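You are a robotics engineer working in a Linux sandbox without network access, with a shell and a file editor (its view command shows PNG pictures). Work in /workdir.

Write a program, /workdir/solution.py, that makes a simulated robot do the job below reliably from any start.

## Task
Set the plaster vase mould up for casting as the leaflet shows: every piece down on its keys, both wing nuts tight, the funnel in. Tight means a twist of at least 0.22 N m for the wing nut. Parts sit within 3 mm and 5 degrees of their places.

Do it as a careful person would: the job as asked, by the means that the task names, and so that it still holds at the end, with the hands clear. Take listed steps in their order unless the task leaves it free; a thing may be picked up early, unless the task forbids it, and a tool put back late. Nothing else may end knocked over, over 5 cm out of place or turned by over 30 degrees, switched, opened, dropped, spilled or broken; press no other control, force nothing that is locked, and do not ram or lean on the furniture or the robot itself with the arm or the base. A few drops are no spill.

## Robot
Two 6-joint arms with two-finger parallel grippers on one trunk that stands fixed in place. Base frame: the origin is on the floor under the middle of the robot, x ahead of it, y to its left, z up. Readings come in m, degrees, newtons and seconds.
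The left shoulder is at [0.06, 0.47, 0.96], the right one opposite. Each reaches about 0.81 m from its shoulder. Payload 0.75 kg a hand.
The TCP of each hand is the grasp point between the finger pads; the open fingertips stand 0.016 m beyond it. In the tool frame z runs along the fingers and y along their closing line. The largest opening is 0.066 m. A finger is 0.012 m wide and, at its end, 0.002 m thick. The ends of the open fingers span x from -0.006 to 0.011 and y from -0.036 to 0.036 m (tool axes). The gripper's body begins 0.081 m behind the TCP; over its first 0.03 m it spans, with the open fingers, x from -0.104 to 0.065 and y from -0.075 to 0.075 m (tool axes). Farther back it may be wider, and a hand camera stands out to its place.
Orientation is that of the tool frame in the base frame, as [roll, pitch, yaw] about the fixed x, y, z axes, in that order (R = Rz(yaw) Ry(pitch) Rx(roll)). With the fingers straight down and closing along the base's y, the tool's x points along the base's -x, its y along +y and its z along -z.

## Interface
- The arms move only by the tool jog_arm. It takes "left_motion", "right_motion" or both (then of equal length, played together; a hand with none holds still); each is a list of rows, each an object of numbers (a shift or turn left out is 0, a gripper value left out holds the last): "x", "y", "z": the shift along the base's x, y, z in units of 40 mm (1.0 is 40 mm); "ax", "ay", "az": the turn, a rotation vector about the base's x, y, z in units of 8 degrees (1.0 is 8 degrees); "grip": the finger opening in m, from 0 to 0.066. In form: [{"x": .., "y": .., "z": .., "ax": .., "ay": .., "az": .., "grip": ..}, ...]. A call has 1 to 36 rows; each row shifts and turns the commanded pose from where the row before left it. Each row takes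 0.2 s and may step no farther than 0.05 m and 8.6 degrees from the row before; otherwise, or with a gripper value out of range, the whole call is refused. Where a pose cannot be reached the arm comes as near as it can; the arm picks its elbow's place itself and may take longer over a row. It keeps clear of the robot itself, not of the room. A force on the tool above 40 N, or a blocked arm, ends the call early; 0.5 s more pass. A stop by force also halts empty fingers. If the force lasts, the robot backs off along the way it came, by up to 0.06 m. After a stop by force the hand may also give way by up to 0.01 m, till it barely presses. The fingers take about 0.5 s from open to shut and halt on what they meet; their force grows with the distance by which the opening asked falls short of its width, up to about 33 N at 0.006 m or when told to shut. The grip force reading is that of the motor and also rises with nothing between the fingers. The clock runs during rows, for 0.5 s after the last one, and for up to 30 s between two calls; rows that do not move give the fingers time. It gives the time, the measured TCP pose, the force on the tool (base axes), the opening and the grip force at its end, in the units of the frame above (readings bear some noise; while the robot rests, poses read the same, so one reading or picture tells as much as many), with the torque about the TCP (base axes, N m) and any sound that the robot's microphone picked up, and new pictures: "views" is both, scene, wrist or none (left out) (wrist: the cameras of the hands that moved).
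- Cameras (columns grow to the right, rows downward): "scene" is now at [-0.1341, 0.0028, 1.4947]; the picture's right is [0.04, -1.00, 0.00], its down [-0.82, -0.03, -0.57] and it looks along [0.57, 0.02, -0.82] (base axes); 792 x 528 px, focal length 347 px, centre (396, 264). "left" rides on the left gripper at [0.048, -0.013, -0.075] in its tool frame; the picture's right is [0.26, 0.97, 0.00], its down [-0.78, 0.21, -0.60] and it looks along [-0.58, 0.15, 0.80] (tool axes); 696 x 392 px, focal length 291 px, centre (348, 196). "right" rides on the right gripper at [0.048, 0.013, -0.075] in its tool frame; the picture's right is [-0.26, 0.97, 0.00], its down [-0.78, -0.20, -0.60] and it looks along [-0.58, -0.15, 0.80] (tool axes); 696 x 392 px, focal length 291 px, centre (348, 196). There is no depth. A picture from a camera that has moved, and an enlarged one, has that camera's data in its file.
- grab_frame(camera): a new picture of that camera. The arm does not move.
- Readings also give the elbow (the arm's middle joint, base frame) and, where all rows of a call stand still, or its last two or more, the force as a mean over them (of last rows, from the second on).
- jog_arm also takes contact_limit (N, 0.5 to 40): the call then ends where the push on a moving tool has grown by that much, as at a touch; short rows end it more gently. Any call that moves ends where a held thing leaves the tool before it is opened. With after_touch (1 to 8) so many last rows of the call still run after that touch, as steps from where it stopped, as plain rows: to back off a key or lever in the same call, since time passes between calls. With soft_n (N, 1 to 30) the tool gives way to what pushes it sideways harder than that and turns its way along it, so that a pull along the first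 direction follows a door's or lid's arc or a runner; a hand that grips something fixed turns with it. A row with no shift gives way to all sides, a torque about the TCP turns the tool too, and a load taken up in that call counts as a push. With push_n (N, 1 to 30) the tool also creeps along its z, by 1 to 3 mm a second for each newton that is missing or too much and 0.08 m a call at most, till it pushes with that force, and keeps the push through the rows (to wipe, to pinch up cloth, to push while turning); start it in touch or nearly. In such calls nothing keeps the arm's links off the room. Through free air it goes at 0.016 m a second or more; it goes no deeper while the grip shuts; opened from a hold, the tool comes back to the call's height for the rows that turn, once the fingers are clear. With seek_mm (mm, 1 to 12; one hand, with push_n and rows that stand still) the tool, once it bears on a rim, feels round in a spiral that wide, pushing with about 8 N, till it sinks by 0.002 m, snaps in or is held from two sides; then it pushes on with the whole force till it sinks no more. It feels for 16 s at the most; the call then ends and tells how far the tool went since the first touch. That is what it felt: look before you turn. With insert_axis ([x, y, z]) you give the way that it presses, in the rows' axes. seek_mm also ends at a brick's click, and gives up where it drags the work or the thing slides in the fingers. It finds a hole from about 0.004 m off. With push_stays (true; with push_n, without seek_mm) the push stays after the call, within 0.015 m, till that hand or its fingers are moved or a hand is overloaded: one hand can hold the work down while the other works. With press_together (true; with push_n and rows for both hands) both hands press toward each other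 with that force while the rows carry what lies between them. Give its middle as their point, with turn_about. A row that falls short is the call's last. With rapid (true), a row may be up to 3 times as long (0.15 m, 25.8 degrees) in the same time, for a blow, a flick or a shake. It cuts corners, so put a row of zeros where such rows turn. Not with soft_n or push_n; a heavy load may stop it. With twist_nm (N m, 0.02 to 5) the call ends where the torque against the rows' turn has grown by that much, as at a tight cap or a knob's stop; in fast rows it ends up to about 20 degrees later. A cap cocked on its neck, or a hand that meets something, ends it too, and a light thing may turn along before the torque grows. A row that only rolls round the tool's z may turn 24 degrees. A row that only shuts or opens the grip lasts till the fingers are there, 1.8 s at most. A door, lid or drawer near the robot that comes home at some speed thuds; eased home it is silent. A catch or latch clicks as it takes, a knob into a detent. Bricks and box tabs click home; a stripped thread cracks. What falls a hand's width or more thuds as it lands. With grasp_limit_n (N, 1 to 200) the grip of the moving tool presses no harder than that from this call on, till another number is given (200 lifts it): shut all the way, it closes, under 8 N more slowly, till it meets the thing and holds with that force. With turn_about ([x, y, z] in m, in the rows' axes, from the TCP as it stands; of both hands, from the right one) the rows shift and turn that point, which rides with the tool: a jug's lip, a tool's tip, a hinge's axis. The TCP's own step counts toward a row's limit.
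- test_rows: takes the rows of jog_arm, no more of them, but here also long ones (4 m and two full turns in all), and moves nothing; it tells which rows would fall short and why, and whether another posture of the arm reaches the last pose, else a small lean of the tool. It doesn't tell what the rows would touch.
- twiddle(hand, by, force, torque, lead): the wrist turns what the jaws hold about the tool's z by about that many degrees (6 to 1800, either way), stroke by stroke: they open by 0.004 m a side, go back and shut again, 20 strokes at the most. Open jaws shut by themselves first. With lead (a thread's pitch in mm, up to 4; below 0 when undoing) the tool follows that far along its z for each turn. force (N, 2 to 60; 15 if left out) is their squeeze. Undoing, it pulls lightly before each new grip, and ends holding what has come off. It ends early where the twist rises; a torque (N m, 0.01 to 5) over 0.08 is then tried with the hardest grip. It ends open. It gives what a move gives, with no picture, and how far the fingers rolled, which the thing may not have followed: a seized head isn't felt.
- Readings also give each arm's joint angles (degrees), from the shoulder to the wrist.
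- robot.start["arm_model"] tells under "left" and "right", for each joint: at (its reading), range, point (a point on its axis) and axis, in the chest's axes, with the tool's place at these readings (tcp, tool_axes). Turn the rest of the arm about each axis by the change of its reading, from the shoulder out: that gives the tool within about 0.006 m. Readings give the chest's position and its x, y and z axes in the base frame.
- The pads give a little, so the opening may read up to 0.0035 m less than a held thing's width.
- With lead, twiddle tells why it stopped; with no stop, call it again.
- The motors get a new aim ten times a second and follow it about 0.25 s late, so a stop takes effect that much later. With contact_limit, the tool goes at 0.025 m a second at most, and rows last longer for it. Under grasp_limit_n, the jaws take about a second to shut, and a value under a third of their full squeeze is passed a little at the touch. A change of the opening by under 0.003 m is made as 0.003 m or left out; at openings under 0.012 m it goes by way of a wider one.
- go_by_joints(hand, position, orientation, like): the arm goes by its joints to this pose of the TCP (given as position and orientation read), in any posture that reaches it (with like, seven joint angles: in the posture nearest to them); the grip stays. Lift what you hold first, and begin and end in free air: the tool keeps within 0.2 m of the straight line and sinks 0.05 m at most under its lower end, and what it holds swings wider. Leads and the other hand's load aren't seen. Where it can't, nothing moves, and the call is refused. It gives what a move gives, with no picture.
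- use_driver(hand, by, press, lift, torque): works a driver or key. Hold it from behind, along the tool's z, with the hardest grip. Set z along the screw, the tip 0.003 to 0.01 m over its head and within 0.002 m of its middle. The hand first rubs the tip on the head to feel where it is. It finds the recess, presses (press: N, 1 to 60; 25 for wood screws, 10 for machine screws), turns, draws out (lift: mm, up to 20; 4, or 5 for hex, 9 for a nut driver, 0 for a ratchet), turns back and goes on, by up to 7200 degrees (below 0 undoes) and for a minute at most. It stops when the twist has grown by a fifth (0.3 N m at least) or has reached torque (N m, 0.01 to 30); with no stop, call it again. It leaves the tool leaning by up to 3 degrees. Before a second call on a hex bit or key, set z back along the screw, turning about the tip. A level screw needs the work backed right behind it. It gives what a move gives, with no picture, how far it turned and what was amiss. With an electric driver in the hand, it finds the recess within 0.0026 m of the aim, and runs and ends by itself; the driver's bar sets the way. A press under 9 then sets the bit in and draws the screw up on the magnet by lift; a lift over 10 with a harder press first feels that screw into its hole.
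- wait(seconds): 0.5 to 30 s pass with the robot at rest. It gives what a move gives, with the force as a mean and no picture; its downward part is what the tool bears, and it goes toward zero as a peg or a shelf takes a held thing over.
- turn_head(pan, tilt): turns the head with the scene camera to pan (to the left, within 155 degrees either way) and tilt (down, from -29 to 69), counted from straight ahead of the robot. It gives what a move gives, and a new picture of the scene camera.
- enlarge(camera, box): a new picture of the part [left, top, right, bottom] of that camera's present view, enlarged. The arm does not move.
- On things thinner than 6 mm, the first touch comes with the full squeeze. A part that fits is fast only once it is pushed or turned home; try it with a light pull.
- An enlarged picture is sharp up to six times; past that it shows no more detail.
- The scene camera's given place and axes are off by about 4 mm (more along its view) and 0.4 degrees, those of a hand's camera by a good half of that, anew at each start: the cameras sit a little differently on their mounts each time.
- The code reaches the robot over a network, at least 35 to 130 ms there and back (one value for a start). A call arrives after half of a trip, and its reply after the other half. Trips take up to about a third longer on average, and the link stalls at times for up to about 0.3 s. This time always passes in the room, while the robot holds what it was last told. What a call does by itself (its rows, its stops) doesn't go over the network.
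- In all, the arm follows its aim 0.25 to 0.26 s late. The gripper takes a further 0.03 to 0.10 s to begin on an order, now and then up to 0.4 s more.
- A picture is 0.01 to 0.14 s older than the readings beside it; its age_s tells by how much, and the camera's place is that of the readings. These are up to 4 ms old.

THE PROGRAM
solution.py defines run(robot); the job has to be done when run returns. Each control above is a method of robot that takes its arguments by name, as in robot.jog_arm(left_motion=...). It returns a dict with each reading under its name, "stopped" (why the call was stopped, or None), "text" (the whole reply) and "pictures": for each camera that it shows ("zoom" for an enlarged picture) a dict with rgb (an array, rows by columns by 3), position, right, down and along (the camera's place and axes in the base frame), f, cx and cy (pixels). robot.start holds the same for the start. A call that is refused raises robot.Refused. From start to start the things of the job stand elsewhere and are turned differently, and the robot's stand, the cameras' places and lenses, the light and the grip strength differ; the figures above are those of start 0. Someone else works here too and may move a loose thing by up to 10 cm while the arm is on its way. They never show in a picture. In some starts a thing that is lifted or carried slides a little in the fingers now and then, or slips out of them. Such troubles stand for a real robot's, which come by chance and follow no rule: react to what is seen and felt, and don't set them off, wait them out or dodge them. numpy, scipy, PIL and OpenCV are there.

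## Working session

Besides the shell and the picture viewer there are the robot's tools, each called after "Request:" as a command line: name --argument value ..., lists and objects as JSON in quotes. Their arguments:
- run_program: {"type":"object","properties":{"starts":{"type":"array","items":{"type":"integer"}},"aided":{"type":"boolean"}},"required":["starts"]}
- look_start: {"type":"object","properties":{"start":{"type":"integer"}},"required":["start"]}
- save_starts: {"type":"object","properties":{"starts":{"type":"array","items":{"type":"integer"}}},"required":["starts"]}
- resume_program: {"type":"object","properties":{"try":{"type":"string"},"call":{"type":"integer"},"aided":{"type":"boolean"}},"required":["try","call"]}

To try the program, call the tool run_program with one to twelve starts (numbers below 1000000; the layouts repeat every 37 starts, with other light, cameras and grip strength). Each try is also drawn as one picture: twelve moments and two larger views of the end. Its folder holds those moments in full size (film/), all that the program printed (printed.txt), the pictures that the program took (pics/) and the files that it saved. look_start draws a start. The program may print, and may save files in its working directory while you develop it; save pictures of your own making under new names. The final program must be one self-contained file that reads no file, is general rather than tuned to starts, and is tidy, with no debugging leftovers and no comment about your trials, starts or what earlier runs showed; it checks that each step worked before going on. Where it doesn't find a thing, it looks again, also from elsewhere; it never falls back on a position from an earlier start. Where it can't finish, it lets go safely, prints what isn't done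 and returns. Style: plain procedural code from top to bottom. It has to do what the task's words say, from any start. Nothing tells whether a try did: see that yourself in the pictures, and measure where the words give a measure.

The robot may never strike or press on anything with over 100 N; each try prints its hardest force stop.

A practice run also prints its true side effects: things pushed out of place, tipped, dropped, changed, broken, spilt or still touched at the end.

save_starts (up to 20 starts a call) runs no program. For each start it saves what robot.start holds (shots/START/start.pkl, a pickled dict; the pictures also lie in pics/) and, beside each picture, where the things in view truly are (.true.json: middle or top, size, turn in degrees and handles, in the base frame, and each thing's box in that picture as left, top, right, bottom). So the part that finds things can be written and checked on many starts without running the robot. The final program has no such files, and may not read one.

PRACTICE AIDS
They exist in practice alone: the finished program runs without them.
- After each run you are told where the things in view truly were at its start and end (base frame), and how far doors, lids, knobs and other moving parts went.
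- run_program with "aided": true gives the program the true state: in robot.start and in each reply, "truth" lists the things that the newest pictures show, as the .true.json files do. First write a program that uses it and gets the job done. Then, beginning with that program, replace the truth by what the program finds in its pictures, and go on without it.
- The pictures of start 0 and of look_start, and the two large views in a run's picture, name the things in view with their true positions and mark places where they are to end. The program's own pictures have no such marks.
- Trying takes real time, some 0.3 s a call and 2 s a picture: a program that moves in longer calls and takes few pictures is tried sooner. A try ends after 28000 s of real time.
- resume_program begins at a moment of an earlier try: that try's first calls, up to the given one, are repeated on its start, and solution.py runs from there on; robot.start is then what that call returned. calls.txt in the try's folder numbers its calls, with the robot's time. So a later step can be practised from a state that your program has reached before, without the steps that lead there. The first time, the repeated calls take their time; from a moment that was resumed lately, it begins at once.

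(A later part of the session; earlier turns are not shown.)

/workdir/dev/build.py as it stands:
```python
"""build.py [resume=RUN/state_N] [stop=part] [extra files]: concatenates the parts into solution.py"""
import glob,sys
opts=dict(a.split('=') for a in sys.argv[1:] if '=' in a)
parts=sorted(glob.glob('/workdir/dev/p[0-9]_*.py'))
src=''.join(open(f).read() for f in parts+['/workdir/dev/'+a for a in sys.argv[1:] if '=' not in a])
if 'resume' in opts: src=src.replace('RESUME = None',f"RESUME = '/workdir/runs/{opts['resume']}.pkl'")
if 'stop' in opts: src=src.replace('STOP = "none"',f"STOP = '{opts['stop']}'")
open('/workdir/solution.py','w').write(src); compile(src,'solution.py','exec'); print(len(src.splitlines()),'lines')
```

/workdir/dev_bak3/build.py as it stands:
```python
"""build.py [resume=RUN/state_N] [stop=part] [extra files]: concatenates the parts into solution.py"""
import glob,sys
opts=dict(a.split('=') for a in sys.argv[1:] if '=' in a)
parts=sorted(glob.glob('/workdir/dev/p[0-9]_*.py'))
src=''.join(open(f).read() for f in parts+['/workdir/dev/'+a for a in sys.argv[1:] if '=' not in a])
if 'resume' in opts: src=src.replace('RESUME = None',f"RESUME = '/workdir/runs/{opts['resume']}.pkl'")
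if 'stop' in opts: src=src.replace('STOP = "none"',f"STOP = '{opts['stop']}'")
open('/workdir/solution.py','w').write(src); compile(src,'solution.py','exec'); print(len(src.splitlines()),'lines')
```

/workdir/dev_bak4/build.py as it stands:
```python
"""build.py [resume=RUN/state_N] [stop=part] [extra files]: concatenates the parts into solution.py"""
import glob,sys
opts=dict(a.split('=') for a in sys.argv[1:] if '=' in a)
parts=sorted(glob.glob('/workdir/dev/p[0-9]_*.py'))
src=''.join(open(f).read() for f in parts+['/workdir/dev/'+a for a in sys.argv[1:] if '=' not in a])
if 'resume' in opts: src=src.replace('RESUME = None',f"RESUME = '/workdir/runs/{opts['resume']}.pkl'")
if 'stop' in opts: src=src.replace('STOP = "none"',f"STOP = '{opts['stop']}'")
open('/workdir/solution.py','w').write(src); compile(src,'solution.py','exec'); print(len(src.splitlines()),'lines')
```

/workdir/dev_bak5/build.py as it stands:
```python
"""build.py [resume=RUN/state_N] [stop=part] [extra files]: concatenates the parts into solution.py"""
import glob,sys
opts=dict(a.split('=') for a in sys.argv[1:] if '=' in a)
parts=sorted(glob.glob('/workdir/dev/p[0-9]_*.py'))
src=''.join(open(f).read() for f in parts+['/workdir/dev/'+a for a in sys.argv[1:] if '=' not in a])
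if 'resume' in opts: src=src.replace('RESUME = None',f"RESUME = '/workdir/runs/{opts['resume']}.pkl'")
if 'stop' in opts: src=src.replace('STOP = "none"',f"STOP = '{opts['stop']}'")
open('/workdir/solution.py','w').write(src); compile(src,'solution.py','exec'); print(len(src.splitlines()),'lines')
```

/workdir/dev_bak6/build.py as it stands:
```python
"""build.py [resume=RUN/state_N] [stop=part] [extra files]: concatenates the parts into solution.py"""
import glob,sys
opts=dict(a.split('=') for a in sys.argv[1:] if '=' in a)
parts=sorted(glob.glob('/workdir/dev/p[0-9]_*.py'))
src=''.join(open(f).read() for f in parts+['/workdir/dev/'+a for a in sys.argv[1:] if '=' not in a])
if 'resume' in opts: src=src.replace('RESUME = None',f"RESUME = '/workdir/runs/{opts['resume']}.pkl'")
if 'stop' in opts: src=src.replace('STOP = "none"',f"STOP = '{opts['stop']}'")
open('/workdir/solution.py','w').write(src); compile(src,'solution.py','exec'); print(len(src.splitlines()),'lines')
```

View /workdir/runs/026_start116/film.png

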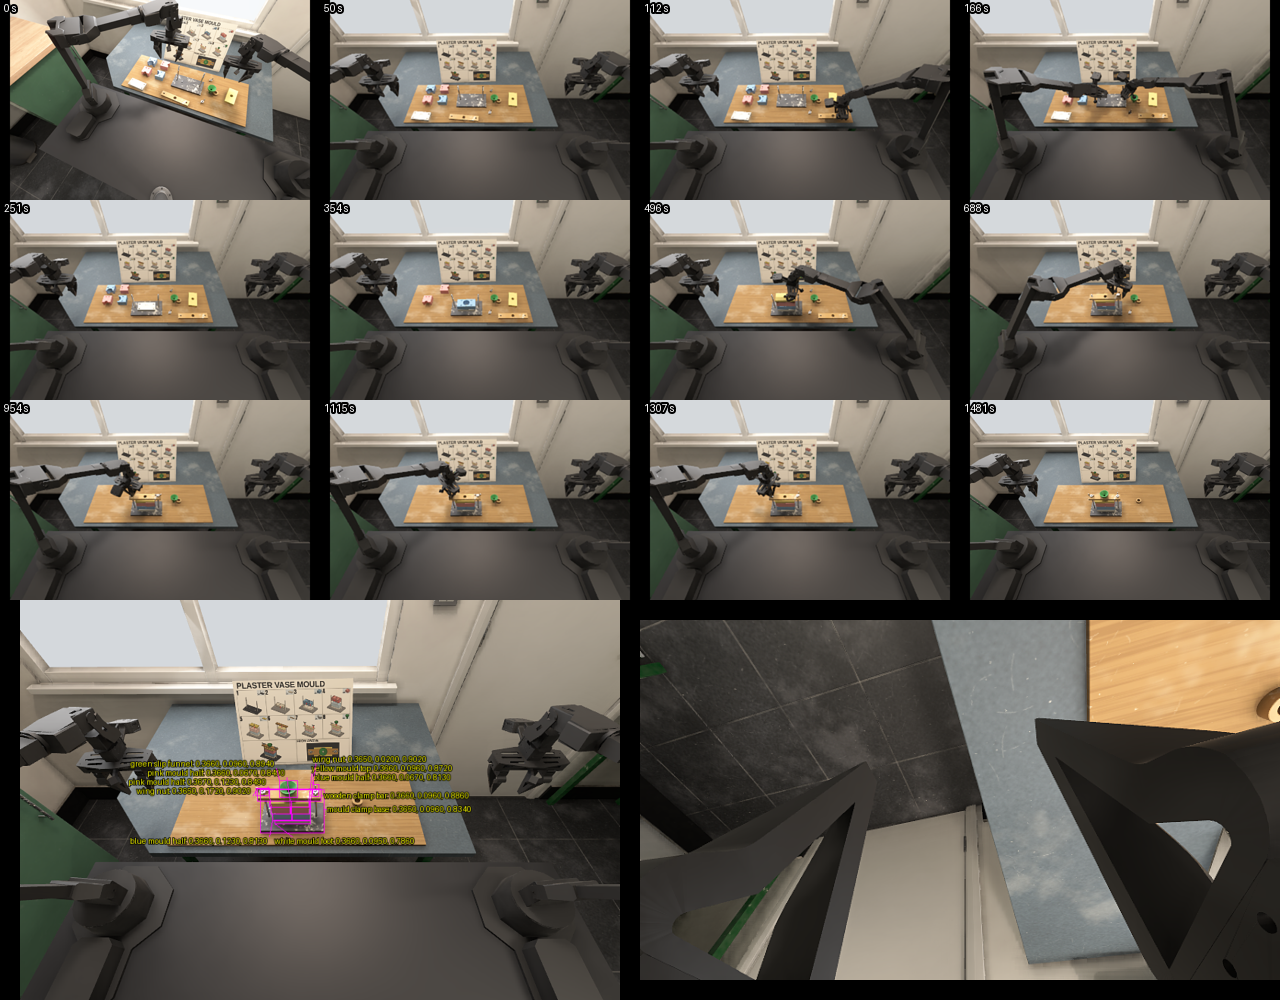

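```bash
cd /workdir/dev && python3 build.py && wc -l ../solution.py && head -c 1500 ../solution.py
```

```text
2071 lines
2071 ../solution.py
"""Sets the plaster vase mould up for casting: foot, halves, top, bar, wing nuts, funnel."""
import contextlib
import functools
import itertools
from types import SimpleNamespace

import cv2
import numpy as np
from scipy.optimize import lsq_linear
from scipy.spatial import ConvexHull
from scipy.spatial.transform import Rotation

MM = 0.001
X, Y, Z = np.eye(3)
np.set_printoptions(precision=4, suppress=True, linewidth=170)  # DBG
DBG = []  # DBG
SHOWN = [0]  # DBG
def show(view, poses, names, forms, tag, second=None):  # DBG
    ims = []  # DBG
    for v in (view, second) if second else (view,):  # DBG
        im = v["rgb"].clip(0, 255).astype("uint8")[..., ::-1].copy()  # DBG
        for n in names:  # DBG
            for p in visible_edges(v, poses, n, forms)[1]: cv2.circle(im, tuple((p * 16).astype(int).tolist()), 10, (0, 0, 255), -1, cv2.LINE_AA, 4)  # DBG
        ims.append(cv2.copyMakeBorder(im, 0, 528 - im.shape[0], 0, 0, cv2.BORDER_CONSTANT) if second else im)  # DBG
    SHOWN[0] += 1; cv2.imwrite(f"o{SHOWN[0]:03d}_{tag}.jpg", np.hstack(ims)); dbg(f"      [o{SHOWN[0]:03d}]")  # DBG
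def dbg(*a): DBG.append(' '.join(str(x) for x in a)); open('dbg.txt', 'a').write(DBG[-1] + '\n')  # DBG


# ---------------------------------------------------------------- poses

def pose(at=(0, 0, 0), turn=(0, 0, 0)):
    """A 4 x 4 pose from a position and a rotation vector in degrees."""
    T = np.eye(4)
    T[:3, :3] = cv2.Rodrigues(np.radians(np.array(turn, float)))[0]
    T[:3, 3] = a# notes (dev only)
```

```bash
cd /workdir/dev && cat build.py && wc -l p*.py && cat p0_head.py p9_run.py
```

```text
"""build.py [resume=RUN/state_N] [stop=part] [extra files]: concatenates the parts into solution.py"""
import glob,sys
opts=dict(a.split('=') for a in sys.argv[1:] if '=' in a)
parts=sorted(glob.glob('/workdir/dev/p[0-9]_*.py'))
src=''.join(open(f).read() for f in parts+['/workdir/dev/'+a for a in sys.argv[1:] if '=' not in a])
if 'resume' in opts: src=src.replace('RESUME = None',f"RESUME = '/workdir/runs/{opts['resume']}.pkl'")
if 'stop' in opts: src=src.replace('STOP = "none"',f"STOP = '{opts['stop']}'")
open('/workdir/solution.py','w').write(src); compile(src,'solution.py','exec'); print(len(src.splitlines()),'lines')
    89 p0_head.py
   147 p1_shapes.py
   259 p2_fit.py
   235 p3_arm.py
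   166 p4_find.py
   305 p5_plan.py
   264 p6_look.py
   316 p7_handle.py
   132 p8_nut.py
   158 p9_run.py
    31 parfit.py
  2102 total
"""Sets the plaster vase mould up for casting: foot, halves, top, bar, wing nuts, funnel."""
import contextlib
import functools
import itertools
from types import SimpleNamespace

import cv2
import numpy as np
from scipy.optimize import lsq_linear
from scipy.spatial import ConvexHull
from scipy.spatial.transform import Rotation

MM = 0.001
X, Y, Z = np.eye(3)
np.set_printoptions(precision=4, suppress=True, linewidth=170)  # DBG
DBG = []  # DBG
SHOWN = [0]  # DBG
def show(view, poses, names, forms, tag, second=None):  # DBG
    ims = []  # DBG
    for v in (view, second) if second else (view,):  # DBG
        im = v["rgb"].clip(0, 255).astype("uint8")[..., ::-1].copy()  # DBG
        for n in names:  # DBG
            for p in visible_edges(v, poses, n, forms)[1]: cv2.circle(im, tuple((p * 16).astype(int).tolist()), 10, (0, 0, 255), -1, cv2.LINE_AA, 4)  # DBG
        ims.append(cv2.copyMakeBorder(im, 0, 528 - im.shape[0], 0, 0, cv2.BORDER_CONSTANT) if second else im)  # DBG
    SHOWN[0] += 1; cv2.imwrite(f"o{SHOWN[0]:03d}_{tag}.jpg", np.hstack(ims)); dbg(f"      [o{SHOWN[0]:03d}]")  # DBG
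def dbg(*a): DBG.append(' '.join(str(x) for x in a)); open('dbg.txt', 'a').write(DBG[-1] + '\n')  # DBG


# ---------------------------------------------------------------- poses

def pose(at=(0, 0, 0), turn=(0, 0, 0)):
    """A 4 x 4 pose from a position and a rotation vector in degrees."""
    T = np.eye(4)
    T[:3, :3] = cv2.Rodrigues(np.radians(np.array(turn, float)))[0]
    T[:3, 3] = at
    return T


def flat(x, y, z, yaw=0.0):
    return pose((x, y, z), (0, 0, yaw))


def inv(T):
    back = np.eye(4)
    back[:3, :3] = T[:3, :3].T
    back[:3, 3] = -T[:3, :3].T @ T[:3, 3]
    return back


def carry(T, points):
    return np.asarray(points) @ T[:3, :3].T + T[:3, 3]


def size(v):
    return float(np.linalg.norm(v))


def yaw_of(T):
    return float(np.degrees(np.arctan2(T[1, 0], T[0, 0])))


def tilt_of(T):
    return float(np.degrees(np.arccos(np.clip(T[2, 2], -1, 1))))


def toppled(T):
    return tilt_of(T) > 45


def wrap(angle, period=360.0):
    return (angle + period / 2) % period - period / 2


def gap(goal, now):
    """Shift (m) and turn (degrees), in the outer axes, that take one pose to another."""
    turn = Rotation.from_matrix(goal[:3, :3] @ now[:3, :3].T).as_rotvec(degrees=True)
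    return goal[:3, 3] - now[:3, 3], turn


def nudged(T, shift=(0, 0, 0), turn=(0, 0, 0)):
    """The pose shifted, and turned about its own origin, in the outer axes."""
    new = pose(T[:3, 3] + shift, turn)
    new[:3, :3] = new[:3, :3] @ T[:3, :3]
    return new


def raised(T, height):
    return nudged(T, (0, 0, height))



# ---------------------------------------------------------------- the job

ROUNDS, SETBACKS = 60, 14
HOLES_APART = 0.0012  # farther apart than this, the holes of top and bar may jam the funnel
LOOKOUTS = [(0.3, 0.3, 0), (0.46, 0.22, -70), (0.3, 0.1, 0), (0.36, 0.25, 60)]  # x, y and heading, for the left hand


def find_board(job):
    """Turns the head till it shows the ware board; tells whether it does."""
    for pan, tilt in ((0, 52), (0, 45), (12, 56), (-12, 56)):
        picture = job.robot.turn_head(pan=pan, tilt=tilt)["pictures"]["scene"]
        job.whole, job.poses["head"] = make_view(picture, "head", np.eye(4)), camera_pose(picture)
        share, board = search([(job.whole, overhead(job.whole, job.poses, (0.47, 0), (1.0, 1.3), 0.005))], job.poses, "board")
        if share > enough("board"):
            job.poses["board"] = board
            return True
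    return False


def look_around(job):
    """Finds all things with the hands out of the way, and missing ones with the hands' cameras;
    notes which parts are in place and gives the things that stay missing."""
    for arm in job.arms:
        park(job, arm)
    missing = survey(job)
    for arm in job.arms:
        if arm.mount is None:
            travel(job, arm, upright(job.poses["board"][:3, 3] + (-0.06, 0.26 * arm.side, 0.16), 0))
            find_mount(job, arm)
            park(job, arm)
    wanted = [name for name in missing if name not in job.sought or name in ["base"] + still_to_do(job)[:1]]
    for arm in job.arms:
        for x, y, heading in LOOKOUTS:
            if set(wanted) & set(missing) and travel(job, arm, upright((x, y * arm.side, 0.99), heading * arm.side)):
                missing = search_by_hand(job, arm, missing)
        park(job, arm)
    job.sought = missing
    for name in PARTS:
        if kind_of(name) != "nut" and "base" not in missing and is_seated(job.poses, name):
            job.poses[name] = flat(*job.poses[name][:2, 3], seat_of(job.poses, name)[2, 3], yaw_of(job.poses[name]))
            job.done.add(name)
    return missing


def clear(job, names, target):
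    """Moves the first of these parts for which there is a way, or a neighbour of it, to a better place.
    Tells whether that went as planned, or gives None if there is no way."""
    for name in names:
        plan = (toppled(job.poses[name]) and righting_plan(job.arms, job.poses, name)
                or clearing_plan(job.arms, job.poses, name, target))
        if plan:
            part, (_, arm, hold), goal = plan
            dbg("FERRY", part, arm.name, round(plan[1][0], 1), goal[:2, 3].round(3), goal[2, :3].round(1), job.reply["time_s"])  # DBG
            return pick(job, arm, part, hold) and put_down(job, arm, goal)
        for _, arm, hold in hooks(job.arms, job.poses, name)[:1]:
            dbg("DRAW", name, arm.name, job.reply["time_s"])  # DBG
            return draw_in(job, arm, name, hold)
    return None


def still_to_do(job):
    """The parts that are not in place and the nuts that are not tight, in the leaflet's order.
    Nuts that were slackened for a jamming funnel wait for it."""
    slack, funnel = [name for name in ("nut2", "nut1") if name in job.done - job.tight], ["funnel"] * ("funnel" not in job.done)
    return [name for name in PARTS[:-1] if name not in job.done] + (funnel + slack if job.jams >= JAMS else slack + funnel)


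def next_move(job, name):
    """Does the next thing toward seating this part; tells whether it went as planned."""
    poses, arms = job.poses, job.arms
    if on_rod(poses, name):
        if name in job.done and not job.tight and job.line_ups < 2 and not job.jams and top_shift(job)[0] > HOLES_APART:
            for _, arm, hold in workable(poses, "top", poses["top"], all_ways(arms, "top"))[:1]:
                job.line_ups += 1
                return line_up(job, arm, hold)
        return work_nut(job, name)
    if name == "funnel" and job.jams >= JAMS and job.tight:
        dbg("REDO", ((poses["top"] - poses["bar"])[:2, 3] / MM).round(1), job.reply["time_s"])  # DBG
        return work_nut(job, min(job.tight))
    if not job.done:
        if base_margin(arms, poses, poses["base"]) > -0.003:
            job.target = poses["base"]
        elif job.target is None:
            job.target = base_target(arms, poses)
        blockers, stranded = to_clear(arms, poses, job.target)
        cleared = clear(job, itertools.chain(blockers, stranded), job.target)
        if blockers or cleared is not None:
            return bool(cleared)
        if job.target is not poses["base"]:
            plan = rod_plan(arms, poses, job.target)
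            dbg("SLIDE", job.target[:2, 3].round(3), round(yaw_of(job.target)), plan and (plan[1][:2, 3].round(3), round(yaw_of(plan[1]))), job.reply["time_s"])  # DBG
            return bool(plan) and slide_base(job, *plan)
    plan = best_plan(poses, name, poses[name], seating_plans(arms, poses, name))
    if not plan:
        return bool(clear(job, [name], poses["base"]))
    (cost, arm, hold), seat = plan
    dbg("SEAT", name, arm.name, round(cost, 1), job.reply["time_s"])  # DBG
    if not pick(job, arm, name, hold):
        return False
    if not put_on(job, arm, seat):
        arm.shunned.append((name, hold))
        return False
    release(job, arm)
    poses[name], job.turned[name] = raised(seat, THREAD * (kind_of(name) == "nut")), 0.0
    return True


class Counted:  # DBG
    truths = []  # DBG
    def __init__(self, robot): self.robot, self.calls, self.start, self.Refused = robot, 0, robot.start, robot.Refused  # DBG
    def __getattr__(self, name):  # DBG
        def call(**k):  # DBG
            self.calls += 1; r = getattr(self.robot, name)(**k)  # DBG
            if name == "enlarge": self.truths = self.truths[-3:] + [r.get("truth", [])]  # DBG
            return r  # DBG
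        return call  # DBG
def checkpoint(job, tag):  # DBG
    import pickle  # DBG
    pickle.dump({k: v for k, v in vars(job).items() if k != "robot"} | {"calls": job.robot.calls}, open(f"state_{job.robot.calls}.pkl", "wb")); dbg("CALL", job.robot.calls, tag, job.reply["time_s"])  # DBG
    for t in {str(t["centre"]): t for ts in job.robot.truths[-1:] for t in ts}.values():  # DBG
        kind = {'mould clamp base':'base','white mould foot':'foot','blue mould half':'blue','pink mould half':'pink','yellow mould top':'top','wooden clamp bar':'bar','green slip funnel':'funnel','wing nut':'nut'}.get(t["name"])  # DBG
        if kind:  # DBG
            true = np.r_[t["centre"][:2], t["foot_top_z"][0]]; off = min([T[:3, 3] - true for n, T in job.poses.items() if kind_of(n) == kind] or [np.ones(3)], key=size)  # DBG
            if size(off) > 0.011 or abs(off[2]) > 0.003: dbg("  TRUTH", kind, t["centre"], t["foot_top_z"], t["yaw"], "belief off", (off / MM).round())  # DBG
RESUME = None  # DBG
STOP = "none"  # DBG


def run(robot):
    robot = Counted(robot)  # DBG
    job = SimpleNamespace(robot=robot, arms=[new_arm(robot.start, hand) for hand in ("left", "right")] if not RESUME else [],  # DBG
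                          poses={}, done=set(), tight=set(), turned={"nut1": 0.0, "nut2": 0.0}, idle={"nut1": [], "nut2": []}, target=None, sought=[], line_ups=0, jams=0)  # DBG
    if RESUME: import pickle; vars(job).update(pickle.load(open(RESUME, "rb"))); robot.calls = job.calls  # DBG
    #FINAL job = SimpleNamespace(robot=robot, arms=[new_arm(robot.start, hand) for hand in ("left", "right")], poses={},
    #FINAL                       done=set(), tight=set(), turned={"nut1": 0.0, "nut2": 0.0}, idle={"nut1": [], "nut2": []},
    #FINAL                       target=None, sought=[], line_ups=0, jams=0)
    note(job, robot.start)
    for arm in job.arms:
        park(job, arm)
    if "board" not in job.poses and not find_board(job):
        print("Not done: the ware board was not found.")
        return
    setbacks = 0
    for turn in range(ROUNDS + 1):
        missing, left = look_around(job), still_to_do(job)
        checkpoint(job, f"{left[:1]} missing {missing}")  # DBG
        if left[:1] == [STOP]: break  # DBG
        if not left or setbacks == SETBACKS or turn == ROUNDS:
            break
        if "base" in missing or left[0] in missing or not next_move(job, left[0]):
            setbacks, job.target = setbacks + 1, None
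            dbg("SETBACK", setbacks, left[0], job.reply["time_s"])  # DBG
            for arm in job.arms:
                let_go(job, arm)
    print("Not done: " + ", ".join(left) + "." if left else "The mould is set up.")
    print("setbacks", setbacks, "rounds", turn, "t", job.reply["time_s"])  # DBG
```

```bash
cd /workdir/dev && timeout 400 python3 t_mock.py 5 2>&1 | tail -5; python3 build.py; grep -n "^RESUME\|^STOP" ../solution.py; cp -r /workdir/dev /workdir/dev_bak7
```

```text
== 5
The mould is set up.
setbacks 0 rounds 17 t 898
40 s ['SLIDE [0.41 0.09] -110 (array([0.41, 0.09]), -110) 33', 'LINE UP left [-1.7 -0.5  0. ] 760', 'LINE UP left [-1.7 -0.5  0. ] 786']
2071 lines
2040:RESUME = None  # DBG
2041:STOP = "none"  # DBG
```

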